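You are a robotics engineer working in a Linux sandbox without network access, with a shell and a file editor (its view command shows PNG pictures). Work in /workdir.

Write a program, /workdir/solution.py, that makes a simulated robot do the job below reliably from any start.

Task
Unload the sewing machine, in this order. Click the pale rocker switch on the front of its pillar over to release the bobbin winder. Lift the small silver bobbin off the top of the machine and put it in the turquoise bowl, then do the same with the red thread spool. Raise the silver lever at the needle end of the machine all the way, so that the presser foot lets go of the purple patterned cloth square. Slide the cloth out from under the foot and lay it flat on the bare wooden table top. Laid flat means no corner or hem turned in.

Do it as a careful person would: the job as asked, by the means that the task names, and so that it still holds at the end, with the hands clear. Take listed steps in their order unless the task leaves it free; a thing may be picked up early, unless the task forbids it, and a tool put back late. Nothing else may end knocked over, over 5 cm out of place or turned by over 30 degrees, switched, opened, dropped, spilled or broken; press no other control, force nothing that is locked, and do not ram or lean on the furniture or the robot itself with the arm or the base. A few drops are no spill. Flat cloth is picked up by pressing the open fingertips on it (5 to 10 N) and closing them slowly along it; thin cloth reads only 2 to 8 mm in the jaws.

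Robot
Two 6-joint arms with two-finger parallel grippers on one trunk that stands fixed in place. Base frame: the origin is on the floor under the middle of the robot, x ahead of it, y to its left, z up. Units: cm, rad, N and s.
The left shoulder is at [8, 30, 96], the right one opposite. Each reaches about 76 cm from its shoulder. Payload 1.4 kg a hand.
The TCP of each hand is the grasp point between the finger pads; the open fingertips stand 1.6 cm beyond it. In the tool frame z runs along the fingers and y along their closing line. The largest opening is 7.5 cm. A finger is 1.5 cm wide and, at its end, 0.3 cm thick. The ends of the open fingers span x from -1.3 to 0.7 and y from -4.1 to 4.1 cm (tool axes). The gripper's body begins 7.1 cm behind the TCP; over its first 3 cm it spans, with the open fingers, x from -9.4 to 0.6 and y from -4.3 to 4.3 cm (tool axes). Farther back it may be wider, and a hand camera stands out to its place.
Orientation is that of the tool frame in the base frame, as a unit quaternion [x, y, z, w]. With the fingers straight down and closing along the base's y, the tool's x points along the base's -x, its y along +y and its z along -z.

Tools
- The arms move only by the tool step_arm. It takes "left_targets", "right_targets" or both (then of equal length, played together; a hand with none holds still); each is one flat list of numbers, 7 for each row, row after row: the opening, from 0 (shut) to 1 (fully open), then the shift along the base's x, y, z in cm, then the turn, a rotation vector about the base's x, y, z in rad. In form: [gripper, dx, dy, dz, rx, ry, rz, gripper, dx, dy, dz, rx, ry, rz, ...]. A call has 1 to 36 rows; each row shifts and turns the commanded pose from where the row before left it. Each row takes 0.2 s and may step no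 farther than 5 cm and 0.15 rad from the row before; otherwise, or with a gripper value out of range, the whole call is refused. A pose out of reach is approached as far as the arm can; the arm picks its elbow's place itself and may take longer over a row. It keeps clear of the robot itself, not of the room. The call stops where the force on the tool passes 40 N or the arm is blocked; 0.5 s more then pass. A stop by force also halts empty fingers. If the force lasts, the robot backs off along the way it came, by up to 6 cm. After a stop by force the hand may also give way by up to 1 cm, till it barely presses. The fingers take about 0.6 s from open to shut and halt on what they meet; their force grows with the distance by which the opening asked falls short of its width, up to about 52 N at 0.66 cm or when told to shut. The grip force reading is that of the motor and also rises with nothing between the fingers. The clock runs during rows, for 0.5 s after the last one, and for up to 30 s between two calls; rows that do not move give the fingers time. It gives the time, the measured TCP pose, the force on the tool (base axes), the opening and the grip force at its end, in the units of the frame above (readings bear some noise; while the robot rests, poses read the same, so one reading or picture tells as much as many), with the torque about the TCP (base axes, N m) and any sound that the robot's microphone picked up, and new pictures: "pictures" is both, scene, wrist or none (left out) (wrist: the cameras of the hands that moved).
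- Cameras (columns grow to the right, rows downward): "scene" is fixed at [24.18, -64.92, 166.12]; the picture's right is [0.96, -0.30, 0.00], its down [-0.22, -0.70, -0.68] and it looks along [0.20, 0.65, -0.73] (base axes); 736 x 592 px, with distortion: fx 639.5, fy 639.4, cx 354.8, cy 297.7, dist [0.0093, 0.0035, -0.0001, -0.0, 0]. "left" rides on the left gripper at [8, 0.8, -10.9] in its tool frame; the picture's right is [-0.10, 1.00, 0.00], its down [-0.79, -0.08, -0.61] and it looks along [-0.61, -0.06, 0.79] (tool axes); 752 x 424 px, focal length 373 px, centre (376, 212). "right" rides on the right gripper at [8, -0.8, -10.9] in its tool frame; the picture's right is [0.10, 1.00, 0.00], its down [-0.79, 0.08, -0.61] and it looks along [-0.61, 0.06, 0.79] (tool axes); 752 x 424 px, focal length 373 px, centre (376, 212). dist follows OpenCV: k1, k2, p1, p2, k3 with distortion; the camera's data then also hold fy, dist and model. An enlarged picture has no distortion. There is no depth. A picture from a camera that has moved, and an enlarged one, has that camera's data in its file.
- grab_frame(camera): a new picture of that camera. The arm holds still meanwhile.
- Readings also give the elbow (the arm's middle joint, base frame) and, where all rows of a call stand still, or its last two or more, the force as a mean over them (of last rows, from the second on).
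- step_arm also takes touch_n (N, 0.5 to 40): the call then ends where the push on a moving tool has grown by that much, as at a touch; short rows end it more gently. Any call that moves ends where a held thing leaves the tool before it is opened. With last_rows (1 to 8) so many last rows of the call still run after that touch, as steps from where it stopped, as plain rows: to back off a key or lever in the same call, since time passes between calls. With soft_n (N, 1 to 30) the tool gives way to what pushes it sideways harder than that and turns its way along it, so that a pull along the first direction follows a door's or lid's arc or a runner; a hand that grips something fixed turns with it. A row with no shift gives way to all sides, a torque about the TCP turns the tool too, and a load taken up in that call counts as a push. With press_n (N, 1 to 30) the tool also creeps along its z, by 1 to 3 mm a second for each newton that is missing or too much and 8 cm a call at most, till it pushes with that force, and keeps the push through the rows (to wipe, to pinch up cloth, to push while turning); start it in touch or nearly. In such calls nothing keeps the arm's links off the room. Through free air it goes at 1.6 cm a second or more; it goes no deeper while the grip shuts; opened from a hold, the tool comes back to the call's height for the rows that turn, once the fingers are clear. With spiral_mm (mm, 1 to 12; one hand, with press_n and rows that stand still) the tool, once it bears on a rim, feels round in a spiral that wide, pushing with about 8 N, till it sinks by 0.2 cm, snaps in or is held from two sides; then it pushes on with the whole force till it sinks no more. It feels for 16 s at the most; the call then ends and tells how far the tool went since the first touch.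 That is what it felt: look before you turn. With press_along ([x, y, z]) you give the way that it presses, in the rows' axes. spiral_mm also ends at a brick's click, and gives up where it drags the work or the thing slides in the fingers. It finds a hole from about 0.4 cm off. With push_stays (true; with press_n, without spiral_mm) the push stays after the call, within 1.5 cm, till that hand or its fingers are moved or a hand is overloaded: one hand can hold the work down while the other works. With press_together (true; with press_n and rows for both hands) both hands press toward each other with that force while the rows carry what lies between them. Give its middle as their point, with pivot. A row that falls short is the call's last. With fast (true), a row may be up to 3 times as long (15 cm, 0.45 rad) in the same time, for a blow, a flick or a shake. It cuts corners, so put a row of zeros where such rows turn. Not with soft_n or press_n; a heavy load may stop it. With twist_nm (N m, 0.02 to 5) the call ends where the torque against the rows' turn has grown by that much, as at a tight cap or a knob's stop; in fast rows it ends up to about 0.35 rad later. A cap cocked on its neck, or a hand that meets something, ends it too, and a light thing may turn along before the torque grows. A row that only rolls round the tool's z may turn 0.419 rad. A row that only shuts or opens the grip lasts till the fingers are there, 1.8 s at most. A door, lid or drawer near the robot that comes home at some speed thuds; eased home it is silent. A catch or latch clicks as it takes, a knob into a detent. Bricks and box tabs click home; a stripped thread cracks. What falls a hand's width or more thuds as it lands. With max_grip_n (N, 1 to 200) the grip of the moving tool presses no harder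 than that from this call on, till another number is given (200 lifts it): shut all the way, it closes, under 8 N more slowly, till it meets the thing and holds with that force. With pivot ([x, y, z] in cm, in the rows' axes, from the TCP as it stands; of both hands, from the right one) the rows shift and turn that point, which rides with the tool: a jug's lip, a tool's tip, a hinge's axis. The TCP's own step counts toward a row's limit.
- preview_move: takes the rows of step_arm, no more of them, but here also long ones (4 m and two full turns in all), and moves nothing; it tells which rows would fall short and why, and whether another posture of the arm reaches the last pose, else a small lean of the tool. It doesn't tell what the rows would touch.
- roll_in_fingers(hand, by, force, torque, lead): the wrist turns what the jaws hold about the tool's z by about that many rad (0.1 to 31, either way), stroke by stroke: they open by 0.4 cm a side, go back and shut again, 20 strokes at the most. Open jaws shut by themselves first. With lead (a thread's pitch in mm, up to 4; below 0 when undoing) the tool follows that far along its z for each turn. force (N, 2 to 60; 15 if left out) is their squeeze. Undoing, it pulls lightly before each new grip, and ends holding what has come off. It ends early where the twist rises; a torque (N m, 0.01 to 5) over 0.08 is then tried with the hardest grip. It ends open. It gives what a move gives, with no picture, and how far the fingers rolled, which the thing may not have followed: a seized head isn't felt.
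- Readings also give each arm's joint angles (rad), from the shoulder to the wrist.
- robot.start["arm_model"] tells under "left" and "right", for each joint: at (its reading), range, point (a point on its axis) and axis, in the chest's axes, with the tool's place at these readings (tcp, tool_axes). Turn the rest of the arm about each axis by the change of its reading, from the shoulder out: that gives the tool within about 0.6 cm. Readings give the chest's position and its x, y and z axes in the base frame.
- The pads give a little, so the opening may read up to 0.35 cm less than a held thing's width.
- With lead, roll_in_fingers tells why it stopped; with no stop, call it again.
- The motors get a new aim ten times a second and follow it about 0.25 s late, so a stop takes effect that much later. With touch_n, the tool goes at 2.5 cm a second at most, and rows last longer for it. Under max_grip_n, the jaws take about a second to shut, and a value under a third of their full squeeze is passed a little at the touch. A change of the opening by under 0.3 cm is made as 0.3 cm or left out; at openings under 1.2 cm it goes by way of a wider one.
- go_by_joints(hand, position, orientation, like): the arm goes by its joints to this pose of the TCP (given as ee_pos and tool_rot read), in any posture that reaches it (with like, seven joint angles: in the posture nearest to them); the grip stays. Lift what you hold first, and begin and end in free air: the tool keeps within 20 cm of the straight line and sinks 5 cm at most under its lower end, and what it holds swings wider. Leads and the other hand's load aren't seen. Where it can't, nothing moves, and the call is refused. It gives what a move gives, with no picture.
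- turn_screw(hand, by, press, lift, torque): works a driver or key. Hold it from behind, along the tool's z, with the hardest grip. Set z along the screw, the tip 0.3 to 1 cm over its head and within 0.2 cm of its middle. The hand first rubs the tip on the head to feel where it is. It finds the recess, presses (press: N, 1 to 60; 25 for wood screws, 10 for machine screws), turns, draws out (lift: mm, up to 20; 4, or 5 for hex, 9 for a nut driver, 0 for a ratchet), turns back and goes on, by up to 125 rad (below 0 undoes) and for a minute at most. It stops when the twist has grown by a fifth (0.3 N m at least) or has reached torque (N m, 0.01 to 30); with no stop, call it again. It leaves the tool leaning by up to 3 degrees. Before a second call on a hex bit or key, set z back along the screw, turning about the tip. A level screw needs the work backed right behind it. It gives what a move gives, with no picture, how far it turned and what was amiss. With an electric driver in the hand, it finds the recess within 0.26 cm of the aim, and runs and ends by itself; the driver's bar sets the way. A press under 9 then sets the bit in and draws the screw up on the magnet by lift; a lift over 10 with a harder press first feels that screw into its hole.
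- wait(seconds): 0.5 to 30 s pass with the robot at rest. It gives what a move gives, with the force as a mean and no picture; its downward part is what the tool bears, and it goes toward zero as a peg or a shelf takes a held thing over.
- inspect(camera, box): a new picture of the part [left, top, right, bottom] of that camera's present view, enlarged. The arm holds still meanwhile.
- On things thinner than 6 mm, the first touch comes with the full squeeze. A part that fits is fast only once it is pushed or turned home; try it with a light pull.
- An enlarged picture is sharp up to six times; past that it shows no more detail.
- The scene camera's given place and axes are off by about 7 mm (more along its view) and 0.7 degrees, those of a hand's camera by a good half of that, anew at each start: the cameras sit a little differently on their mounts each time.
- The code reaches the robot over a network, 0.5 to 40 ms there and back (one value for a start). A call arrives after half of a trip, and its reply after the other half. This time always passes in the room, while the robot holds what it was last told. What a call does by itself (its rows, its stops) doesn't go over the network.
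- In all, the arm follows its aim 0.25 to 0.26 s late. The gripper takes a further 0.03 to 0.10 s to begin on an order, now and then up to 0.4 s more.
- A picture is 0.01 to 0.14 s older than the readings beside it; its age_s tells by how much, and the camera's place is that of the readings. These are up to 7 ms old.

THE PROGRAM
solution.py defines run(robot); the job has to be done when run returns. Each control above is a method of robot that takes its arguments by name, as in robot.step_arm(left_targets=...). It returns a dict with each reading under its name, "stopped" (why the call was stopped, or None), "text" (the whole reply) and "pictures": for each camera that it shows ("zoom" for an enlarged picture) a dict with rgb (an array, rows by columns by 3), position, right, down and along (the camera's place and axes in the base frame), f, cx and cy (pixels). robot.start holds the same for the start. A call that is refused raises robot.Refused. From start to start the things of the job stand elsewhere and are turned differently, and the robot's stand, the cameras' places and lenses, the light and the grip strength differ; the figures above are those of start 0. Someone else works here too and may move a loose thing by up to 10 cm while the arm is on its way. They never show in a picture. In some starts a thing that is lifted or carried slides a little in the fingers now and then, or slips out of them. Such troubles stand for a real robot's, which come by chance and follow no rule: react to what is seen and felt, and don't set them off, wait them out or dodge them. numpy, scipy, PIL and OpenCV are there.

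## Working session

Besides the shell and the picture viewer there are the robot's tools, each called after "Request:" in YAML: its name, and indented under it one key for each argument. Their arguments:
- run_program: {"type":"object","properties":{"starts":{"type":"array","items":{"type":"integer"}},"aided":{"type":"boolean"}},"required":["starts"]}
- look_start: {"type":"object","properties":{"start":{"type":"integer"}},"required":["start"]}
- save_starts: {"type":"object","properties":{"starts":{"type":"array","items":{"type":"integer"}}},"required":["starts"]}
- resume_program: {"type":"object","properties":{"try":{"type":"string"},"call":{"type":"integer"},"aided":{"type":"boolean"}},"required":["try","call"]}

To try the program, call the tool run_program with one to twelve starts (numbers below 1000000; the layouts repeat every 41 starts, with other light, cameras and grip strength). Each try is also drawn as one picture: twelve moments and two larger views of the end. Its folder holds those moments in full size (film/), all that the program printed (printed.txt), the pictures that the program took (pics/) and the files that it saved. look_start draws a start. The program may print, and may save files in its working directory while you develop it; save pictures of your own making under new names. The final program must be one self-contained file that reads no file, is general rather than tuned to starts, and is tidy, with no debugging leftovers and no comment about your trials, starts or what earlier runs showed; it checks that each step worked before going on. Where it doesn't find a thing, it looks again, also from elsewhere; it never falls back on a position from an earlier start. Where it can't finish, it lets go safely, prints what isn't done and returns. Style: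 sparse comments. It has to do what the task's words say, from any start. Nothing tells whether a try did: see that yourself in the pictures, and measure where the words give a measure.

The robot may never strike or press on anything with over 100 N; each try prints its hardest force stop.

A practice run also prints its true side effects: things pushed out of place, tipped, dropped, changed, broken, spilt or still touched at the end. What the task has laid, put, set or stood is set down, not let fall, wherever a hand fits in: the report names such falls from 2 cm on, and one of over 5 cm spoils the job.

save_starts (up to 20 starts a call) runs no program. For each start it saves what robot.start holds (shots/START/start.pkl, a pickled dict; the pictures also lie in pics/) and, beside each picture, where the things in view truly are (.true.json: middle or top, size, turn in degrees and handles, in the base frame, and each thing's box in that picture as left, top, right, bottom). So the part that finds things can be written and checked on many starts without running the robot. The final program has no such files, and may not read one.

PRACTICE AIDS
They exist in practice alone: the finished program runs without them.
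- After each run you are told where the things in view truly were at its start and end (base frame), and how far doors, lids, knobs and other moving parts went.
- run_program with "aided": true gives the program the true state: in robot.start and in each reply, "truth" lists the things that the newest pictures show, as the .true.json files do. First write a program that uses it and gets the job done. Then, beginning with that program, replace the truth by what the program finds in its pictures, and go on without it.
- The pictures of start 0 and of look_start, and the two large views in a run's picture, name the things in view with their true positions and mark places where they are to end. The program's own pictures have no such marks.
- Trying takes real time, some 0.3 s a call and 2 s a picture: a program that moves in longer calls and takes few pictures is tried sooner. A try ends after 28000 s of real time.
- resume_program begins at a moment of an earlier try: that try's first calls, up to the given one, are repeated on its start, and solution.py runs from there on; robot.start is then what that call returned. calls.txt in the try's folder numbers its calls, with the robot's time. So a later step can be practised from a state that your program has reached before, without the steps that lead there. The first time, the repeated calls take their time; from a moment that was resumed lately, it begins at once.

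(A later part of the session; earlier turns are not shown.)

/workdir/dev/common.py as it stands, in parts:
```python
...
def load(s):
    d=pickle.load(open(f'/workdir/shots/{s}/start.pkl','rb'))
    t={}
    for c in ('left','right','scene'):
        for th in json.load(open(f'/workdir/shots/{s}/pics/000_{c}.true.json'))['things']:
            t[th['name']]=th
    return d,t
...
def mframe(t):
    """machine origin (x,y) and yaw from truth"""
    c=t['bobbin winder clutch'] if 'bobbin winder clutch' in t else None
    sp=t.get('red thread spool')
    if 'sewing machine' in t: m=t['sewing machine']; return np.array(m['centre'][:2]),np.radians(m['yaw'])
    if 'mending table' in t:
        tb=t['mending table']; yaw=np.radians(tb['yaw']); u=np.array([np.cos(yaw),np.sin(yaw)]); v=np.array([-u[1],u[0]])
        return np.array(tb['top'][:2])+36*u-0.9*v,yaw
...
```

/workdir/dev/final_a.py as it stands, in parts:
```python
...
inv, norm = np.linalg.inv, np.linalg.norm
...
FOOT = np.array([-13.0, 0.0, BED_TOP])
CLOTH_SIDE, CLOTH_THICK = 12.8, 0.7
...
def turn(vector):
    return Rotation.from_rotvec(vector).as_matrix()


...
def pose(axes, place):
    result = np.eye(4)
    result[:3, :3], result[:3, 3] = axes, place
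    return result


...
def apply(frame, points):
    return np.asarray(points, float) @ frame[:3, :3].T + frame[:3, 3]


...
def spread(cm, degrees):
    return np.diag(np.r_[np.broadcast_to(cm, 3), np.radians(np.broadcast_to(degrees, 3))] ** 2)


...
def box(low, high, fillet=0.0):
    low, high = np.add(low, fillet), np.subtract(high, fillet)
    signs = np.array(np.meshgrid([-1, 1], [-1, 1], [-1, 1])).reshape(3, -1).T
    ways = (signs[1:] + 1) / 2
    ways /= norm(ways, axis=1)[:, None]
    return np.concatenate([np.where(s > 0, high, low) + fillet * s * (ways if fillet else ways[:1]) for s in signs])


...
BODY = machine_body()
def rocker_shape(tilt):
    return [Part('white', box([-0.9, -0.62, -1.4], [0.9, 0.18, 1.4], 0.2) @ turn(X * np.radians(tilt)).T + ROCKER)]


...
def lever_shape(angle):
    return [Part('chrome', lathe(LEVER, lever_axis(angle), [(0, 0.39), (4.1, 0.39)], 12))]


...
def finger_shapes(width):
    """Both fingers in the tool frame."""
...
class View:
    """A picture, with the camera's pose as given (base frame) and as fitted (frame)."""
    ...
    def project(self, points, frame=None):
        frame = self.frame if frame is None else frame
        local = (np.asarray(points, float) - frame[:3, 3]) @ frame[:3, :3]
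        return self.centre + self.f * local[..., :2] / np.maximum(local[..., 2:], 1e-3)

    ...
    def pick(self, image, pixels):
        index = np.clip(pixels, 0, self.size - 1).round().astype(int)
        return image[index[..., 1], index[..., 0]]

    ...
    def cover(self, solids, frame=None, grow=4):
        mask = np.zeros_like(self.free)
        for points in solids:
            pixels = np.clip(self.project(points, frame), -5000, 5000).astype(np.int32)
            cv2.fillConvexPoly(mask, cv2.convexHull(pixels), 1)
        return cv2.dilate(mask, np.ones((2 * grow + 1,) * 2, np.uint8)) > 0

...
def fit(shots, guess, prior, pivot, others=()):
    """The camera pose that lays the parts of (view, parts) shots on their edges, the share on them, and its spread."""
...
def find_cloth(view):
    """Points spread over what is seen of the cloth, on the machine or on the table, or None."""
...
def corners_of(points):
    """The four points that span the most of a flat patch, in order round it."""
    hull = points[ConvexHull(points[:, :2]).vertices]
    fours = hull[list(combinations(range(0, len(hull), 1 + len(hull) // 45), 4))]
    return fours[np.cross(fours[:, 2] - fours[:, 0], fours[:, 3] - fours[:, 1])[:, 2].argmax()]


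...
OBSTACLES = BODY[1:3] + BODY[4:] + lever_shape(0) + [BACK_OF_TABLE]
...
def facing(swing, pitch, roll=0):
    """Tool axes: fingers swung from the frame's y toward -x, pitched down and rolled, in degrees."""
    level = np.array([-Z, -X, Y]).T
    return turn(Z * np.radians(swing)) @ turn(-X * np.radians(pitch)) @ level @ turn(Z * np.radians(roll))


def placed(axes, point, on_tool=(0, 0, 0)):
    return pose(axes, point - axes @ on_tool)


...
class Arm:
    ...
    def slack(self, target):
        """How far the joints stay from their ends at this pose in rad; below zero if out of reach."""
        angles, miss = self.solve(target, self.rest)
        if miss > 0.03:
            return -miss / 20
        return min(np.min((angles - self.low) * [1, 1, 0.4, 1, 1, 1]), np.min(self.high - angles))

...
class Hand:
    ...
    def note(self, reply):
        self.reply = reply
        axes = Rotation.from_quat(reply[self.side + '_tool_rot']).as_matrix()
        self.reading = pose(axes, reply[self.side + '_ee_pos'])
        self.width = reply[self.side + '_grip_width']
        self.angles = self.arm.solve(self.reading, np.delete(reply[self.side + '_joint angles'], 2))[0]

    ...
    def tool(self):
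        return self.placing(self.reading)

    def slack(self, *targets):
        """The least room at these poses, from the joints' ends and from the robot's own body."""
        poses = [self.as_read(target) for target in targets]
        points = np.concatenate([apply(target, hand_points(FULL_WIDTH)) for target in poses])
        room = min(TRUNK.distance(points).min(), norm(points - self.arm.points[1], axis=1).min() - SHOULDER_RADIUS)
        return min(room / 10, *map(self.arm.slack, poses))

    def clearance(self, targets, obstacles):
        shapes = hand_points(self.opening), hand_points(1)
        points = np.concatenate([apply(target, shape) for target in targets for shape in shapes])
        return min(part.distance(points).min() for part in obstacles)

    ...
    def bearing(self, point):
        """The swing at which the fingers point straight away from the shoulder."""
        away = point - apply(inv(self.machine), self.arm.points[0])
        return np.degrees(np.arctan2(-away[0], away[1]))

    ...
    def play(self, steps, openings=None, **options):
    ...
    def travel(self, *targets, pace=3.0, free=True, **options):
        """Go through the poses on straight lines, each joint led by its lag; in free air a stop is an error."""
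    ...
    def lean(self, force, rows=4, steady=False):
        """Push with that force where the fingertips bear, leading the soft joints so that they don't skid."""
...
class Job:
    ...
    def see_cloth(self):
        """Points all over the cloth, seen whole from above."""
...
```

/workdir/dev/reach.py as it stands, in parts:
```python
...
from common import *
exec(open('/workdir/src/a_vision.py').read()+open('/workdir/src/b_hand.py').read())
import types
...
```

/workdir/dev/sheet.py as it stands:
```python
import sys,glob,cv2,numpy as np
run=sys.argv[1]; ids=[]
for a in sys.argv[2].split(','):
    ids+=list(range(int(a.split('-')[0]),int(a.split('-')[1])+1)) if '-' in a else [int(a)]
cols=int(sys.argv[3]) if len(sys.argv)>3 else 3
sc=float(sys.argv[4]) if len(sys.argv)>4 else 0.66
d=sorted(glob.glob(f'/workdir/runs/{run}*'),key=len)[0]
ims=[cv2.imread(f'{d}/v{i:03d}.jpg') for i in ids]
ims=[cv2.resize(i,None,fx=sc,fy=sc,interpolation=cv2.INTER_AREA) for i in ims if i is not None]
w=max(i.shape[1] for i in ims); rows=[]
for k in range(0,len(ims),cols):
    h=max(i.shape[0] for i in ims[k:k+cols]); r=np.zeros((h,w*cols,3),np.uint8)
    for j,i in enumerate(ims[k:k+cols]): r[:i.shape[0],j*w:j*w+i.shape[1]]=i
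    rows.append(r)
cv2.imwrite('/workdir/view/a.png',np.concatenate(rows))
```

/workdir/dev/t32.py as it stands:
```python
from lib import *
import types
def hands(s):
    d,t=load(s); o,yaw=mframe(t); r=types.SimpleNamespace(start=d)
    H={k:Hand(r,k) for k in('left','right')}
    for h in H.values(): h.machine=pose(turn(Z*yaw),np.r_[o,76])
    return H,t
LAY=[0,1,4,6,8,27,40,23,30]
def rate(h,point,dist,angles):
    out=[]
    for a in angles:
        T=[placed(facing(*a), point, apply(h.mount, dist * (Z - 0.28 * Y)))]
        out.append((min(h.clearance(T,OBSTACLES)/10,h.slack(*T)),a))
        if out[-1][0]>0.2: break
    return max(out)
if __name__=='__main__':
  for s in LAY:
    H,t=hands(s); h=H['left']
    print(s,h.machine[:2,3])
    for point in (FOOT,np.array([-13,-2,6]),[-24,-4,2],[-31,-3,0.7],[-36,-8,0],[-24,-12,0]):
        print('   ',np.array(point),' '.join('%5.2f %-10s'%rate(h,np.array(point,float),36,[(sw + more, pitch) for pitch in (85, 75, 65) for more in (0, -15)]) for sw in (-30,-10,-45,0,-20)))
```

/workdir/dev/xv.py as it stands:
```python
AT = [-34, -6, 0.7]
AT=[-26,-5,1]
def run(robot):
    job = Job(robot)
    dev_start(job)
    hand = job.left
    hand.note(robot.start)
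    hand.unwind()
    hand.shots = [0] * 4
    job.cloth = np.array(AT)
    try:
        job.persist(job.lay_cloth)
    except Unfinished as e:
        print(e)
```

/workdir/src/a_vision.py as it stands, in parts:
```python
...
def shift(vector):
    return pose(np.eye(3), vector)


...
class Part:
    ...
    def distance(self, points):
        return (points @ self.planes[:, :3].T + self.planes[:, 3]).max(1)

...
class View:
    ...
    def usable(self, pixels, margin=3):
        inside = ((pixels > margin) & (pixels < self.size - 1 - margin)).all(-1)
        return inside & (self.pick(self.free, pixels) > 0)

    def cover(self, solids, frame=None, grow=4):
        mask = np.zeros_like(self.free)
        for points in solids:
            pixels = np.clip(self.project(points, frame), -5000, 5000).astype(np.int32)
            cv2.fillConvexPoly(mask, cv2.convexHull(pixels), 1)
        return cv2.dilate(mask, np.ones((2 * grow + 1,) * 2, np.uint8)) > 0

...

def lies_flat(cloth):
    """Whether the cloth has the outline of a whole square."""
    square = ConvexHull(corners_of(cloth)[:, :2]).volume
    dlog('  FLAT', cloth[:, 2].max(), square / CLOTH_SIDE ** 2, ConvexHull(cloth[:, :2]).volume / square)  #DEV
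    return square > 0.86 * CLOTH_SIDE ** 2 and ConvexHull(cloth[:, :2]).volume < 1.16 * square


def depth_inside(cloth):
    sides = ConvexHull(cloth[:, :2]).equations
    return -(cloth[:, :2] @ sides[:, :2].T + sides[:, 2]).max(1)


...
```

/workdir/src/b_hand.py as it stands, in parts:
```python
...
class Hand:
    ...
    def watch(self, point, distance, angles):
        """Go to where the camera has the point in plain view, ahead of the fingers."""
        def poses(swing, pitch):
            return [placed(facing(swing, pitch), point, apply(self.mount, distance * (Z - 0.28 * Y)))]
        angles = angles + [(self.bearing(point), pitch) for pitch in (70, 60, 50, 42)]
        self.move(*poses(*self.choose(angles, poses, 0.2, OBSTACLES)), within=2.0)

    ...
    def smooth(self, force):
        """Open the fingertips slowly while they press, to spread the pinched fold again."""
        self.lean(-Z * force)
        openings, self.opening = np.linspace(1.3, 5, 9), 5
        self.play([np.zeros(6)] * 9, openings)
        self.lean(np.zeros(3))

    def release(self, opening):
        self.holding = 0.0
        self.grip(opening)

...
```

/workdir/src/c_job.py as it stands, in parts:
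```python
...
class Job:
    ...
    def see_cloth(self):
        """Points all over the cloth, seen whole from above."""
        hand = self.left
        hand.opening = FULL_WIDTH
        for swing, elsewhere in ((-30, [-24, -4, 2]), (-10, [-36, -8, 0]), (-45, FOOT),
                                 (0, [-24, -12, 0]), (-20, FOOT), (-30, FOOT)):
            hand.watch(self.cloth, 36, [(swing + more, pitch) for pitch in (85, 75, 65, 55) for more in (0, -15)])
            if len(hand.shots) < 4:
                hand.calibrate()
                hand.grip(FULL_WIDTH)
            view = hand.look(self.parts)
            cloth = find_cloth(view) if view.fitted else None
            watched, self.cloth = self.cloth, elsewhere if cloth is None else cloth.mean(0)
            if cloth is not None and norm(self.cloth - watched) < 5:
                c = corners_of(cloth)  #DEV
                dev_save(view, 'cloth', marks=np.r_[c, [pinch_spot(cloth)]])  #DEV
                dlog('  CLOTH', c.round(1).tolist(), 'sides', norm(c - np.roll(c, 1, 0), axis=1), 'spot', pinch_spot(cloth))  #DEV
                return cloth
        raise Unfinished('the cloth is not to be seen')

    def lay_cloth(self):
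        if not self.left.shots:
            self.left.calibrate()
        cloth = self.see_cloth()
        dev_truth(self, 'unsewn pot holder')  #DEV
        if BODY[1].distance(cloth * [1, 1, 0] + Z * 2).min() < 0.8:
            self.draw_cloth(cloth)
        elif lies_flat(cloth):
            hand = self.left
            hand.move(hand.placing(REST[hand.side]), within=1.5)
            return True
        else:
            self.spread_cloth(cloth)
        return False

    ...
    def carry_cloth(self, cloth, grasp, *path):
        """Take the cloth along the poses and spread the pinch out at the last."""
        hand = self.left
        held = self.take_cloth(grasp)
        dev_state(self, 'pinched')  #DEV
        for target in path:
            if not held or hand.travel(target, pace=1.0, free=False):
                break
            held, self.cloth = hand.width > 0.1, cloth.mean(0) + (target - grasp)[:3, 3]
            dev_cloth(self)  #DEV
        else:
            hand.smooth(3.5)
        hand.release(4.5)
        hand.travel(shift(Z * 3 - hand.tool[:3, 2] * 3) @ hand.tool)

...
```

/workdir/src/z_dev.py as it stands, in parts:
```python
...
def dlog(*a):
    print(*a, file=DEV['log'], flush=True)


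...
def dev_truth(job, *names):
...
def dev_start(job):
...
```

View /workdir/runs/057_start832/film.png

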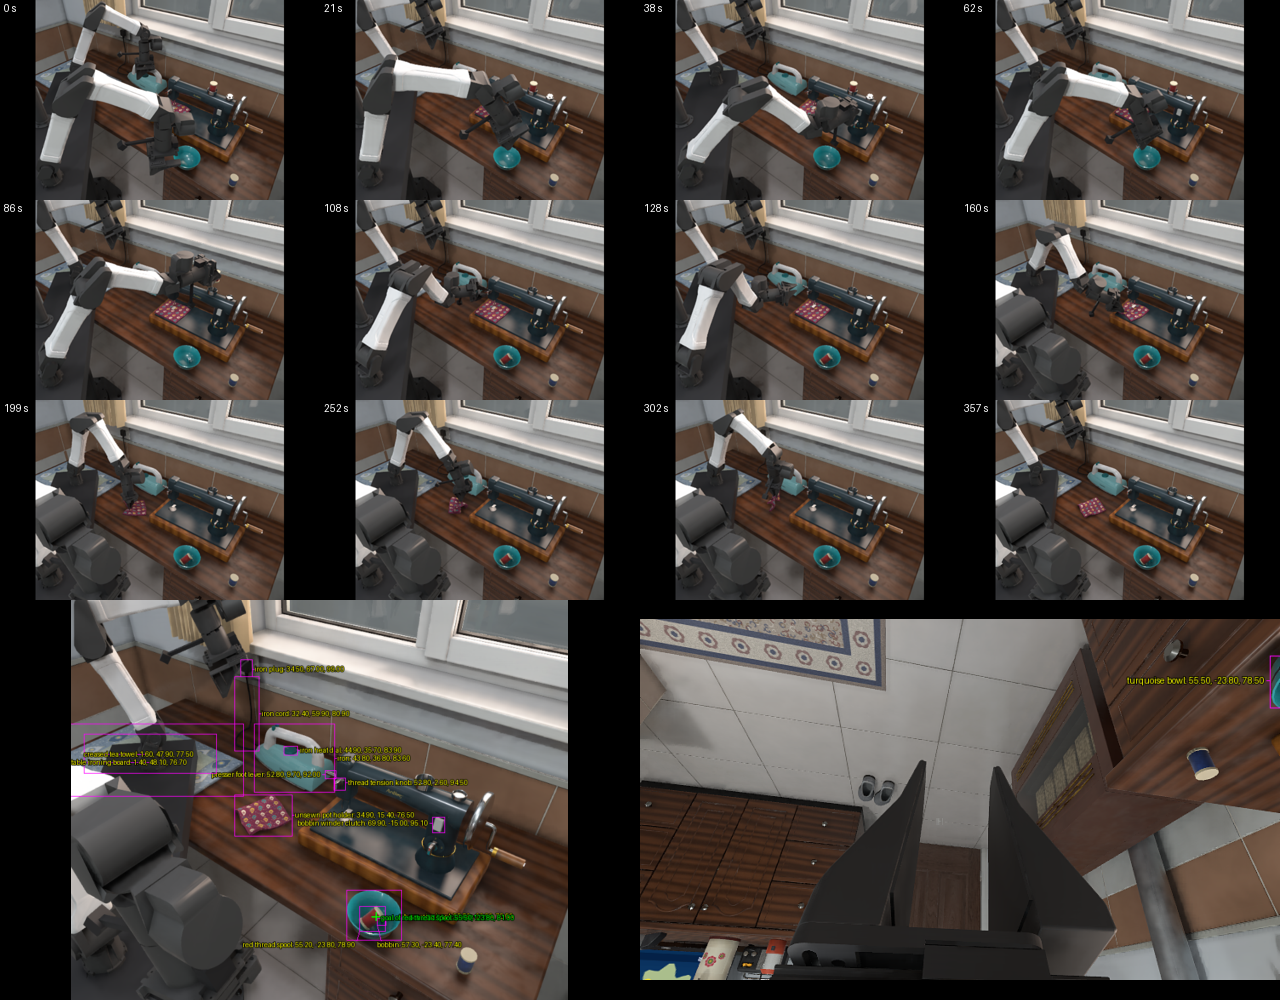

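```bash
cd /workdir && python3 - <<'E'
import cv2,numpy as np,glob
fs=sorted(glob.glob('runs/057_start832/pics/*_left.png'))[1:]
print(len(fs),[f[-12:-9] for f in fs])
ims=[]
for f in fs[4:]:
    im=cv2.imread(f); im=(255*(im/255.)**0.75).astype(np.uint8)[::-1,::-1]
    im=cv2.resize(im,None,fx=0.42,fy=0.42,interpolation=cv2.INTER_AREA); cv2.putText(im,f[-12:-9],(4,16),0,0.55,(0,255,255),2); ims.append(im)
while len(ims)%5: ims.append(ims[0]*0)
cv2.imwrite('view/a.png',np.concatenate([np.concatenate(ims[k:k+5],1) for k in range(0,len(ims),5)]))
E
```

```text
25 ['122', '124', '128', '130', '132', '134', '137', '155', '157', '160', '177', '179', '181', '182', '183', '199', '202', '204', '213', '215', '218', '234', '236', '239', '254']
```

View /workdir/view/a.png

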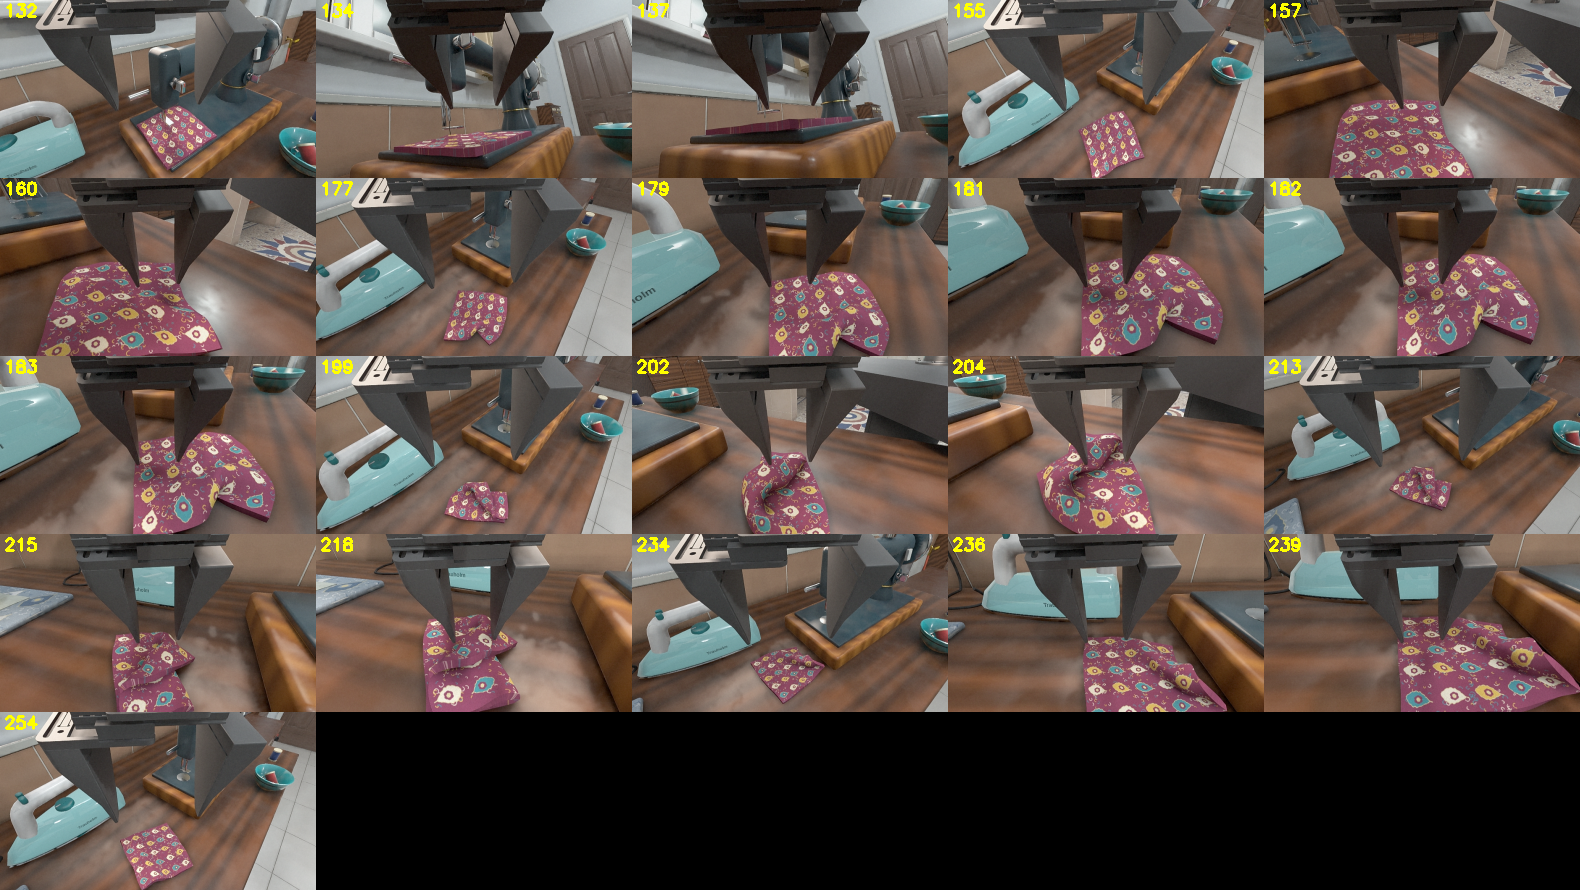

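```bash
cd /workdir && cat dev/common.py | head -40; cat runs/057_start832/pics/155_left.json | head -c 600; cat > dev/t40.py <<'E'
from lib import *
import json
def pic(f):
    j=json.load(open(f[:-4]+'.json')); j=j.get('camera',j) if isinstance(j.get('camera'),dict) else j
    j['rgb']=cv2.imread(f)[...,::-1].copy(); return j
PARTS=BODY+rocker_shape(-8)+lever_shape(0)
def seen(f,start):
    d,t=load(start%41); o,yaw=mframe(t); M=pose(turn(Z*yaw),np.r_[o,76])
    v=View(pic(f)); best=None
    for k in range(3):
        g=inv(M)@v.given if best is None else best[0]
        r=fit([(v,PARTS)],g,spread(2.5 if k==0 else 1,3.5 if k==0 else 1.5),g[:3,3])
        if best is None or r[1]>best[1]: best=r
    v.frame=best[0]; return v,best[1]
if __name__=='__main__':
    out={}
    for d in sorted(glob.glob('/workdir/runs/057_*')):
        s=int(d.split('start')[1]); fs=sorted(glob.glob(d+'/pics/*_left.png'))
        for f in ([fs[-1]] if s!=832 else [d+f'/pics/{n}_left.png' for n in (155,177,199,213,234,254)]):
            v,q=seen(f,s); c=find_cloth(v); out[f'{s}_{f[-12:-9]}']=c; k=corners_of(c); A=ConvexHull(k[:,:2]).volume
            print(s,f[-12:-9],'q%.2f'%q,'quad %.3f hull/quad %.3f'%(A/CLOTH_SIDE**2,ConvexHull(c[:,:2]).volume/A),norm(k-np.roll(k,1,0),axis=1))
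    pickle.dump(out,open('/workdir/dev/cloths.pkl','wb'))
E
python3 dev/t40.py
```

```text
import pickle, json, numpy as np, cv2
def load(s):
    d=pickle.load(open(f'/workdir/shots/{s}/start.pkl','rb'))
    t={}
    for c in ('left','right','scene'):
        for th in json.load(open(f'/workdir/shots/{s}/pics/000_{c}.true.json'))['things']:
            t[th['name']]=th
    return d,t
def save(name,rgb):
    cv2.imwrite('/workdir/view/'+name,rgb[...,::-1])
def grid(ims,cols):
    h=max(i.shape[0] for i in ims); w=max(i.shape[1] for i in ims)
    rows=(len(ims)+cols-1)//cols
    out=np.zeros((rows*h,cols*w,3),np.uint8)
    for k,i in enumerate(ims):
        out[k//cols*h:k//cols*h+i.shape[0],k%cols*w:k%cols*w+i.shape[1]]=i
    return out
def label(im,s):
    im=np.ascontiguousarray(im); cv2.putText(im,str(s),(4,16),0,0.55,(255,255,0),2); return im
def mframe(t):
    """machine origin (x,y) and yaw from truth"""
    c=t['bobbin winder clutch'] if 'bobbin winder clutch' in t else None
    sp=t.get('red thread spool')
    if 'sewing machine' in t: m=t['sewing machine']; return np.array(m['centre'][:2]),np.radians(m['yaw'])
    if 'mending table' in t:
        tb=t['mending table']; yaw=np.radians(tb['yaw']); u=np.array([np.cos(yaw),np.sin(yaw)]); v=np.array([-u[1],u[0]])
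        return np.array(tb['top'][:2])+36*u-0.9*v,yaw
def tom(p,o,yaw):
    u=np.array([np.cos(yaw),np.sin(yaw)]); v=np.array([-u[1],u[0]]); d=np.array(p[:2])-o
    return np.round([d@u,d@v,p[2]],1).tolist()
def proj(pic,P):
    d=np.atleast_2d(P)-pic['position']; z=d@pic['along']
    return np.c_[pic['cx']+pic['f']*(d@pic['right'])/z,pic['cy']+pic['f']*(d@pic['down'])/z]
def gam(im,g=0.7): return (255*(im/255.)**g).astype(np.uint8)
{"position": [21.06, 17.95, 110.65], "right": [0.0946, 0.9953, 0.0199], "down": [0.7014, -0.0809, 0.7082], "along": [0.7065, -0.053, -0.7057], "f": 373.2, "cx": 376.0, "cy": 212.0, "age_s": 0.035}832 155 q0.72 quad 0.857 hull/quad 1.132 [11.12 11.56 12.38 12.48]
832 177 q0.48 quad 0.785 hull/quad 1.164 [12.27  9.53 11.91 12.12]
832 199 q0.66 quad 0.480 hull/quad 1.274 [ 6.63  9.35  8.34 12.36]
832 213 q0.81 quad 0.478 hull/quad 1.286 [ 9.82  8.12 12.23  6.42]
832 234 q0.71 quad 0.786 hull/quad 1.116 [ 9.41 12.01 12.54 12.06]
832 254 q0.55 quad 0.870 hull/quad 1.090 [12.29 12.07 11.52 11.91]
833 149 q0.64 quad 0.915 hull/quad 1.091 [11.88 12.64 12.16 12.31]
835 159 q0.64 quad 0.883 hull/quad 1.116 [12.12 11.34 12.74 12.13]
836 157 q0.65 quad 0.927 hull/quad 1.106 [12.49 12.25 12.7  11.93]
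837 160 q0.74 quad 0.871 hull/quad 1.134 [11.2  11.99 12.22 12.4 ]
848 153 q0.65 quad 0.926 hull/quad 1.097 [12.25 12.39 12.54 12.14]
849 162 q0.64 quad 0.937 hull/quad 1.094 [12.28 12.54 12.2  12.58]
851 145 q0.61 quad 0.884 hull/quad 1.117 [11.56 11.73 12.91 12.06]
852 151 q0.64 quad 0.899 hull/quad 1.108 [12.24 11.66 12.56 12.27]
853 150 q0.62 quad 0.927 hull/quad 1.107 [12.23 12.49 12.1  12.48]
854 163 q0.64 quad 0.922 hull/quad 1.106 [12.42 12.19 12.6  12.  ]
855 154 q0.65 quad 0.921 hull/quad 1.106 [12.18 12.4  11.91 12.77]
```

```bash
cd /workdir && python3 - <<'E'
p='src/a_vision.py'; t=open(p).read()
a=t.index('def lies_flat'); b=t.index('def depth_inside')
t=t[:a]+'''def lies_flat(cloth):
    """Whether the cloth has the outline of a whole square."""
    corners = corners_of(cloth)[:, :2]
    square, shortest = ConvexHull(corners).volume, norm(corners - np.roll(corners, 1, 0), axis=1).min()
    bulge = ConvexHull(cloth[:, :2]).volume / square
    dlog('  FLAT', shortest, square / CLOTH_SIDE ** 2, bulge)  #DEV
    return square > 0.82 * CLOTH_SIDE ** 2 and shortest > 0.8 * CLOTH_SIDE and bulge < 1.17


'''+t[b:]
open(p,'w').write(t)
E
cat > dev/x17.py <<'E'
FORCE, WIDE, ROWS, STEADY = 3.5, 5, 9, False
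#VAR
def run(robot):
    job = Job(robot)
    dev_start(job)
    hand = job.left
    hand.note(robot.start)
    dev_truth(job, 'unsewn pot holder')
    hand.lean(-Z * FORCE, steady=STEADY)
    openings, hand.opening = np.linspace(1.3, WIDE, ROWS), WIDE
    hand.play([np.zeros(6)] * ROWS, openings)
    dev_truth(job, 'unsewn pot holder')
    hand.lean(np.zeros(3))
    hand.travel(shift(Z * 3 - hand.tool[:3, 2] * 3) @ hand.tool)
    hand.shots = [0] * 4
    job.cloth = np.array([-32, -4, 0.7])
    lies_flat(job.see_cloth())
    dev_truth(job, 'unsewn pot holder')
E
cat dev/var.sh; for s in 131 127 129; do t=$(grep -a -A22 "STATE pinched" runs/054_start$s/dev.txt | grep -a "^t" | sed -n 4p | awk '{print substr($1,2)}'); echo $s $(grep -a " $t s" runs/054_start$s/calls.txt); grep -a -A22 "STATE pinched" runs/054_start$s/dev.txt | grep -a "^t" | sed -n 4,7p | cut -c1-130; done; bash dev/var.sh 054_start131 pinched x17 'FORCE, WIDE, ROWS = 6, 6.5, 12' | head -1
```

```text
#!/bin/bash
# var.sh RUN STATE xN 'python line'
cd /workdir
python3 - "$3" "$4" <<'P'
import sys
t=open('dev/%s.py'%sys.argv[1]).read().replace('#VAR',sys.argv[2])
open('dev/xv.py','w').write(t)
P
bash dev/res.sh $1 $2 xv | head -2
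131 123 176.8 s step_arm
t176.8 l 8 d [-4.31  3.6  -1.37] 11  -> [-36.22  -6.8    2.53] pitch 84 w 0.51 g 9.7 F [ 0.09 -1.5   1.3 ] 
t178.6 l 6 d [-0.37  0.07 -0.3 ] 1  -> [-36.22  -6.87   2.46] pitch 84 w 0.49 g 9.1 F [-0.78 -0.    2.8 ] 
t185.9 l 9 d [0. 0. 0.] 0  -> [-36.64  -7.12   2.27] pitch 86 w 5.02 g 0.1 F [-0.19  1.15  0.4 ] 
t187.6 l 6 d [ 0.37 -0.08  0.29] 1  -> [-36.79  -7.11   2.32] pitch 86 w 5.02 g 0.2 F [-0.73 -0.22 -1.1 ] 
127 119 167.6 s step_arm
t167.6 l 8 d [-4.18  3.5  -1.35] 10  -> [-35.79  -6.9    2.86] pitch 84 w 0.36 g 58.2 F [-0.49 -1.63  2.  ] 
t169.3 l 6 d [-0.33  0.28 -0.38] 1  -> [-35.96  -6.95   2.63] pitch 84 w 0.36 g 58.3 F [-0.14 -0.42  3.7 ] 
t172.0 l 9 d [0. 0. 0.] 0  -> [-36.77  -7.12   2.26] pitch 86 w 4.96 g 0.2 F [2.97 1.14 0.7 ] 
t173.8 l 6 d [ 0.34 -0.29  0.36] 1  -> [-36.73  -7.1    2.28] pitch 86 w 4.96 g 0.1 F [ 1.41  0.01 -1.4 ] 
129 120 168.8 s step_arm
t168.8 l 8 d [-3.97  3.24 -0.64] 6  -> [-36.67  -6.73   2.95] pitch 57 w 0.38 g 42.3 F [ 2.47  1.07 -1.6 ] 
t170.6 l 6 d [-1.32  0.3  -0.77] 3  -> [-37.43  -7.24   2.53] pitch 59 w 0.38 g 43.0 F [ 1.2   1.63 -0.1 ] 
t178.1 l 9 d [0. 0. 0.] 0  -> [-37.88  -7.57   2.31] pitch 60 w 5.0 g 0.0 F [0.21 0.21 0.7 ] 
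t179.8 l 6 d [ 1.34 -0.3   0.7 ] 3  -> [-37.23  -7.23   2.6 ] pitch 58 w 5.0 g 0.1 F [-0.42  0.14 -0.5 ] 
1505 lines
```

Request:
resume_program:
  try: "054_start131"
  call: 123
  aided: true

```text
start 131: the program ran to its end; ended at 187 s after 9 calls; force stops 0; side effects: none; picture: runs/058_start131/film.png
truly, at the start (base frame, cm): bobbin winder clutch middle [62.8, -7.9, 95.0], turned to 16.0 degrees (shut 0.0, open 16.0); bobbin middle [66.8, -6.0, 101.2], turned -135.0 degrees; turquoise bowl middle [51.1, -19.8, 78.5], turned 33.0 degrees; red thread spool middle [61.5, -0.7, 102.4], turned -135.0 degrees; presser foot lever middle [46.3, 16.2, 90.3], turned to 50.0 degrees (shut 0.0, open 50.0); unsewn pot holder middle [48.2, 10.3, 81.8], its own corners [[38.8, 10.7, 81.9], [47.7, 1.4, 81.8], [57.2, 9.9, 81.8], [48.4, 19.1, 81.8]], 100% lying open; mending table top [33.2, 29.0, 76.0], turned -45.0 degrees; iron heat dial middle [37.8, 42.8, 83.9], turned to 0.0 degrees (shut 0.0, open 270.0); iron middle [36.8, 43.8, 83.6], turned -45.0 degrees; presser foot middle [49.2, 12.5, 83.7], slid to 1.2 (shut 0.0, open 1.2); blue thread spool middle [63.6, -28.3, 78.2], turned -135.0 degrees; sewing machine middle [58.0, 2.8, 88.7], turned -45.0 degrees; thread drawer middle [62.5, -16.7, 62.8], slid to 0.0 (shut 0.0, open 32.8); sewing machine flywheel middle [70.4, -9.5, 96.5], turned to -0.0 degrees (shut 0.0, open 360.0)
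truly, at the end (base frame, cm): bobbin winder clutch middle [62.8, -7.9, 95.1], turned to 0.0 degrees (shut 0.0, open 16.0); turquoise bowl middle [51.1, -19.8, 78.5], turned 33.0 degrees; red thread spool middle [51.4, -20.1, 77.9], turned -74.0 degrees; presser foot lever middle [45.8, 16.8, 92.0], turned to 0.0 degrees (shut 0.0, open 50.0); unsewn pot holder middle [30.8, 23.0, 76.4], its own corners [[22.7, 27.6, 76.5], [26.4, 15.7, 76.3], [38.7, 18.4, 76.3], [34.9, 30.5, 76.3]], 100% lying open; mending table top [33.2, 29.0, 76.0], turned -45.0 degrees; iron heat dial middle [37.8, 42.8, 83.9], turned to 0.0 degrees (shut 0.0, open 270.0); presser foot middle [49.2, 12.5, 84.9], slid to 0.0 (shut 0.0, open 1.2); iron middle [36.8, 43.8, 83.6], turned -45.0 degrees; sewing machine middle [58.0, 2.8, 88.7], turned -45.0 degrees
truly, parts that move: bobbin winder clutch turns from 0 (shut) to 16 (open) degrees: 16 at the start, -0 to 16 on the way, 0 at the end; presser foot lever turns from 0 (shut) to 50 (open) degrees: 50 at the start, -0 to 50 on the way, 0 at the end; iron heat dial turns from 0 (shut) to 270 (open) degrees: 0 at the start, 0 to 0 on the way, 0 at the end; presser foot slides from 0 (shut) to 12 (open) mm: 12 at the start, -0 to 12 on the way, 0 at the end; thread drawer slides from 0 (shut) to 328 (open) mm: 0 at the start, 0 to 0 on the way, 0 at the end; sewing machine flywheel turns from 0 (shut) to 360 (open) degrees: -0 at the start, -0 to -0 on the way, 0 at the end; button drawer slides from 0 (shut) to 328 (open) mm: 0 at the start, 0 to 0 on the way, 0 at the end; thread tension knob turns from 0 (shut) to 240 (open) degrees: 0 at the start, 0 to 0 on the way, 0 at the end
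```

```bash
cd /workdir && cat > dev/sm.sh <<'E'
d=$(ls -d /workdir/runs/* | tail -1); echo $d
grep -a -E "^t|TRUTH unsewn|FLAT" $d/dev.txt | sed "s/TRUTH unsewn pot holder//; s/'lies_open'://; s/'top_z'://; s/'tilt': [0-9]*,//" | cut -c1-160 | head -${1:-14}
E
bash dev/sm.sh
```

```text
/workdir/runs/058_start131
   [-33.02  -5.3    0.7 ] { 0.88,  79.9} [[-40.2, -8.3, 3.9], [-32.0, -12.5, 0.3], [-24.5, -2.5, 0.3], [-36.3, 1.6, 0.3]]
t178.7 l 6 d [-0.64  0.13 -0.51] 1  -> [-36.21  -6.91   2.34] pitch 84 w 0.51 g 9.4 F [1.22 0.11 4.3 ] 
t181.8 l 12 d [0. 0. 0.] 0  -> [-36.8   -7.12   2.14] pitch 86 w 6.49 g 0.0 F [ 0.25 -0.45  1.6 ] 
   [-33.52  -4.95   0.4 ] { 1.0,  76.9} [[-42.5, -7.4, 0.4], [-31.5, -13.2, 0.3], [-24.7, -2.6, 0.3], [-35.9, 3.3, 0.3]]
t183.7 l 6 d [ 0.65 -0.13  0.49] 1  -> [-36.81  -7.06   2.24] pitch 86 w 6.49 g 0.0 F [ 1.22  0.11 -2.4 ] 
t185.0 l 4 d [0.44 0.04 6.32] 1  -> [-36.65  -6.83   8.45] pitch 85 w 6.49 g 0.2 F [-0.44 -1.03 -2.2 ] 
t187.2 l 8 d [-2.97 -0.37 15.77] 30  -> [-38.02  -8.96  24.  ] pitch 85 w 7.5 g 0.0 F [-0.61 -0.52 -1.4 ] 
  FLAT 10.60591464041917 0.875574344413522 1.1382973143165338
   [-33.52  -4.95   0.4 ] { 1.0,  76.9} [[-42.5, -7.4, 0.5], [-31.5, -13.2, 0.3], [-24.7, -2.6, 0.3], [-35.9, 3.3, 0.3]]
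```

```bash
cd /workdir && grep -a -E "look|CLOTH|chose" runs/058_start131/dev.txt | cut -c1-220; python3 dev/sheet.py 058 3,4 2 1.0
```

```text
  chose 0.20 [-45  85]
  look v3 q 0.93 moved [ 0.1  -0.07  0.07] joints [-1.   0.1  0.5  1.1 -2.1 -0.5] at [-37.89  -9.05  24.1 ]
  CLOTH [[-41.7, -5.6, 0.7], [-31.7, -13.1, 0.7], [-24.7, -2.9, 0.7], [-35.7, 3.2, 0.7]] sides [10.61 12.47 12.33 12.62] spot [-36.46  -6.99   0.7 ]
```

View /workdir/view/a.png

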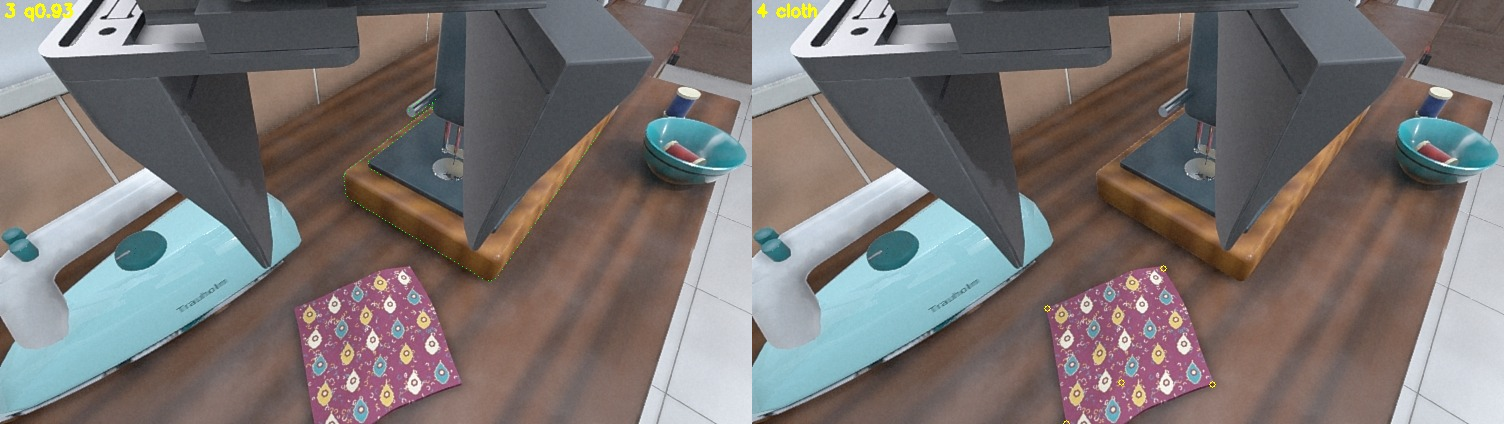

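```bash
cd /workdir && cat > dev/t41.py <<'E'
from t32 import *
def trial(h,point,dist,aim,sw):
    angles=[(sw + more, pitch) for pitch in (85, 75, 65, 55) for more in (0, -15)]+[(h.bearing(point),p) for p in (70,60,50,42)]
    out=[]
    for a in angles:
        T=placed(facing(*a), point, apply(h.mount, dist * (Z - aim * Y)))
        out.append((min(h.clearance([T],OBSTACLES)/10,h.slack(T)),a,T))
        if out[-1][0]>0.2: break
    return max(out,key=lambda o:o[0])
for s in LAY:
    H,t=hands(s); h=H['left']; d,_=load(s); v=View(d['pictures']['left'])
    side=6.35; own=[p.points for p in finger_shapes(7.5)]+[box([-9,-side,-8],[0.9,side,-5.9])]
    v.free[v.cover(own,h.mount)]=0
    D=cv2.distanceTransform(np.pad(v.free,1),cv2.DIST_L2,3)[1:-1,1:-1]
    line=''
    for dist,aim in ((36,.28),(39,.25),(39,.22)):
        r0,a0,_=trial(h,FOOT,dist,aim,-30)
        p=np.array([-32,-4.5,0.7]); r,a,T=trial(h,p,dist,aim,-30); m=[]
        for yaw in range(0,90,15):
            sq=p+np.array([[x,y,0] for x in np.linspace(-6.4,6.4,9) for y in np.linspace(-6.4,6.4,9)])@turn(Z*np.radians(yaw)).T
            px=v.project(sq,T@h.mount); m.append(v.pick(D,px).min())
        line+=' | %.2f %s %.2f %s margin %2.0f-%2.0f'%(r0,np.round(a0).astype(int),r,np.round(a).astype(int),min(m),max(m))
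    print('%2d'%s,line)
E
cd dev && python3 t41.py
```

```text
 0  | 0.38 [-45  65] 0.21 [-45  85] margin  4-25 | 0.38 [-45  65] 0.28 [-30  75] margin 19-37 | 0.42 [-45  65] 0.31 [-30  75] margin 15-33
 1  | 0.33 [-45  55] 0.28 [-30  75] margin 11-31 | 0.38 [-45  55] 0.23 [-30  75] margin 26-34 | 0.41 [-45  55] 0.27 [-30  75] margin 20-33
 4  | 0.24 [-30  65] 0.21 [-45  85] margin  4-26 | 0.38 [-45  65] 0.23 [-45  75] margin 22-33 | 0.22 [-30  65] 0.22 [-30  75] margin 17-31
 6  | 0.34 [-30  65] 0.21 [-30  85] margin  4-27 | 0.30 [-30  65] 0.30 [-30  75] margin 25-33 | 0.35 [-30  65] 0.32 [-30  75] margin 20-32
 8  | 0.20 [-45  75] 0.28 [-30  75] margin 11-32 | 0.29 [-30  65] 0.23 [-61  70] margin 26-38 | 0.33 [-30  65] 0.21 [-45  75] margin 20-32
27  | 0.22 [-45  65] 0.30 [-30  75] margin 11-32 | 0.22 [-45  65] 0.23 [-30  75] margin 24-36 | 0.28 [-45  65] 0.26 [-30  75] margin 20-31
40  | 0.21 [-45  65] 0.37 [-30  75] margin 11-31 | 0.27 [-45  65] 0.31 [-30  75] margin 22-33 | 0.31 [-45  65] 0.34 [-30  75] margin 16-30
23  | 0.44 [-30  55] 0.28 [-30  75] margin 11-32 | 0.50 [-30  55] 0.27 [-30  75] margin 24-34 | 0.24 [-30  65] 0.32 [-30  75] margin 17-32
30  | 0.25 [-45  55] 0.24 [-30  75] margin 11-32 | 0.25 [-30  55] 0.25 [-30  75] margin 24-36 | 0.28 [-30  55] 0.31 [-30  75] margin 20-31
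```

```bash
cd /workdir && python3 - <<'E'
def sub(p, pairs):
    t=open(p).read()
    for a,b in pairs:
        assert t.count(a)==1,(p,a,t.count(a))
        t=t.replace(a,b)
    open(p,'w').write(t)
sub('src/a_vision.py',[
('''def lies_flat(cloth):
''','''def on_machine(cloth):
    return BODY[1].distance(cloth * [1, 1, 0] + Z * 2).min() < 0.8


def lies_flat(cloth):
'''),
('''    def cover(self, solids''','''    def shows_all_round(self, points):
        return self.usable(self.project(points)[:, None] + [[3, 3], [3, -3], [-3, 3], [-3, -3]], 0).all()

    def cover(self, solids'''),
])
sub('src/b_hand.py',[
("distance * (Z - 0.28 * Y)","distance * (Z - 0.25 * Y)"),
("""        openings, self.opening = np.linspace(1.3, 5, 9), 5
        self.play([np.zeros(6)] * 9, openings)
""","""        openings, self.opening = np.linspace(1.3, 6.5, 12), 6.5
        self.play([np.zeros(6)] * 12, openings)
"""),
])
sub('src/c_job.py',[
("hand.watch(self.cloth, 36,","hand.watch(self.cloth, 39,"),
("""            if cloth is not None and norm(self.cloth - watched) < 5:
""","""            if cloth is None or norm(self.cloth - watched) > 5:
                continue
            dlog('  WHOLE', view.shows_all_round(cloth))  #DEV
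            if view.shows_all_round(cloth) or on_machine(cloth):
"""),
("        if BODY[1].distance(cloth * [1, 1, 0] + Z * 2).min() < 0.8:\n","        if on_machine(cloth):\n"),
("""            hand.smooth(3.5)
        hand.release(4.5)
""","""            hand.smooth(6)
        hand.release(max(hand.opening, 4.5))
"""),
])
E
sed -n '/def see_cloth/,/def take_cloth/p' src/c_job.py; bash dev/var.sh 054_start129 pinched x17 'FORCE, WIDE, ROWS = 6, 6.5, 12' | head -1
```

```text
    def see_cloth(self):
        """Points all over the cloth, seen whole from above."""
        hand = self.left
        hand.opening = FULL_WIDTH
        for swing, elsewhere in ((-30, [-24, -4, 2]), (-10, [-36, -8, 0]), (-45, FOOT),
                                 (0, [-24, -12, 0]), (-20, FOOT), (-30, FOOT)):
            hand.watch(self.cloth, 39, [(swing + more, pitch) for pitch in (85, 75, 65, 55) for more in (0, -15)])
            if len(hand.shots) < 4:
                hand.calibrate()
                hand.grip(FULL_WIDTH)
            view = hand.look(self.parts)
            cloth = find_cloth(view) if view.fitted else None
            watched, self.cloth = self.cloth, elsewhere if cloth is None else cloth.mean(0)
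            if cloth is None or norm(self.cloth - watched) > 5:
                continue
            dlog('  WHOLE', view.shows_all_round(cloth))  #DEV
            if view.shows_all_round(cloth) or on_machine(cloth):
                c = corners_of(cloth)  #DEV
                dev_save(view, 'cloth', marks=np.r_[c, [pinch_spot(cloth)]])  #DEV
                dlog('  CLOTH', c.round(1).tolist(), 'sides', norm(c - np.roll(c, 1, 0), axis=1), 'spot', pinch_spot(cloth))  #DEV
                return cloth
        raise Unfinished('the cloth is not to be seen')

    def lay_cloth(self):
        if not self.left.shots:
            self.left.calibrate()
        cloth = self.see_cloth()
        dev_truth(self, 'unsewn pot holder')  #DEV
        if on_machine(cloth):
            self.draw_cloth(cloth)
        elif lies_flat(cloth):
            hand = self.left
            hand.move(hand.placing(REST[hand.side]), within=1.5)
            return True
        else:
            self.spread_cloth(cloth)
        return False

    def take_cloth(self, grasp):
1515 lines
```

Request:
resume_program:
  try: "054_start129"
  call: 120
  aided: true

```text
start 129: the program ran to its end; ended at 180 s after 9 calls; force stops 0; side effects: none; picture: runs/059_start129/film.png
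truly, at the start (base frame, cm): bobbin winder clutch middle [69.9, -7.9, 95.0], turned to 16.0 degrees (shut 0.0, open 16.0); bobbin middle [73.9, -6.0, 101.2], turned -135.0 degrees; turquoise bowl middle [47.4, -9.5, 78.5], turned 124.0 degrees; red thread spool middle [68.6, -0.7, 102.4], turned -135.0 degrees; presser foot lever middle [53.4, 16.2, 90.3], turned to 50.0 degrees (shut 0.0, open 50.0); unsewn pot holder middle [55.2, 10.3, 81.8], its own corners [[45.9, 10.7, 81.9], [54.7, 1.4, 81.8], [64.3, 9.9, 81.8], [55.5, 19.1, 81.8]], 100% lying open; mending table top [40.3, 29.0, 76.0], turned -45.0 degrees; iron heat dial middle [44.9, 42.8, 83.9], turned to 0.0 degrees (shut 0.0, open 270.0); iron middle [43.8, 43.8, 83.6], turned -45.0 degrees; presser foot middle [56.3, 12.5, 83.7], slid to 1.2 (shut 0.0, open 1.2); thread tension knob middle [52.8, 9.7, 94.5], turned to 0.0 degrees (shut 0.0, open 240.0); blue thread spool middle [70.7, -28.3, 78.2], turned -135.0 degrees; stitch length knob middle [69.4, -8.3, 89.0], turned to 0.0 degrees (shut 0.0, open 180.0); iron cord middle [32.4, 66.9, 80.9]; sewing machine middle [65.1, 2.8, 88.7], turned -45.0 degrees; thread drawer middle [69.6, -16.7, 62.8], slid to 0.0 (shut 0.0, open 32.8)
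truly, at the end (base frame, cm): bobbin winder clutch middle [69.9, -7.9, 95.1], turned to 0.0 degrees (shut 0.0, open 16.0); bobbin middle [46.5, -9.9, 77.4], turned -61.0 degrees; turquoise bowl middle [47.4, -9.5, 78.5], turned 124.0 degrees; red thread spool middle [48.6, -9.2, 79.0], turned -13.0 degrees; presser foot lever middle [52.8, 16.8, 92.0], turned to 0.0 degrees (shut 0.0, open 50.0); unsewn pot holder middle [37.4, 22.9, 76.4], its own corners [[30.3, 28.5, 76.6], [31.9, 16.1, 76.3], [44.4, 17.3, 76.3], [42.7, 29.8, 76.3]], 100% lying open; mending table top [40.3, 29.0, 76.0], turned -45.0 degrees; thread tension knob middle [52.8, 9.7, 94.5], turned to 0.0 degrees (shut 0.0, open 240.0); iron heat dial middle [44.9, 42.8, 83.9], turned to 0.0 degrees (shut 0.0, open 270.0); presser foot middle [56.3, 12.5, 84.9], slid to 0.0 (shut 0.0, open 1.2); iron middle [43.8, 43.8, 83.6], turned -45.0 degrees
truly, parts that move: bobbin winder clutch turns from 0 (shut) to 16 (open) degrees: 16 at the start, 0 to 16 on the way, 0 at the end; presser foot lever turns from 0 (shut) to 50 (open) degrees: 50 at the start, -0 to 50 on the way, 0 at the end; iron heat dial turns from 0 (shut) to 270 (open) degrees: 0 at the start, 0 to 0 on the way, 0 at the end; presser foot slides from 0 (shut) to 12 (open) mm: 12 at the start, 0 to 12 on the way, 0 at the end; thread tension knob turns from 0 (shut) to 240 (open) degrees: 0 at the start, 0 to 0 on the way, 0 at the end; stitch length knob turns from 0 (shut) to 180 (open) degrees: 0 at the start, 0 to 0 on the way, 0 at the end; thread drawer slides from 0 (shut) to 328 (open) mm: 0 at the start, 0 to 0 on the way, 0 at the end; sewing machine flywheel turns from 0 (shut) to 360 (open) degrees: -0 at the start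, -0 to -0 on the way, -0 at the end
```

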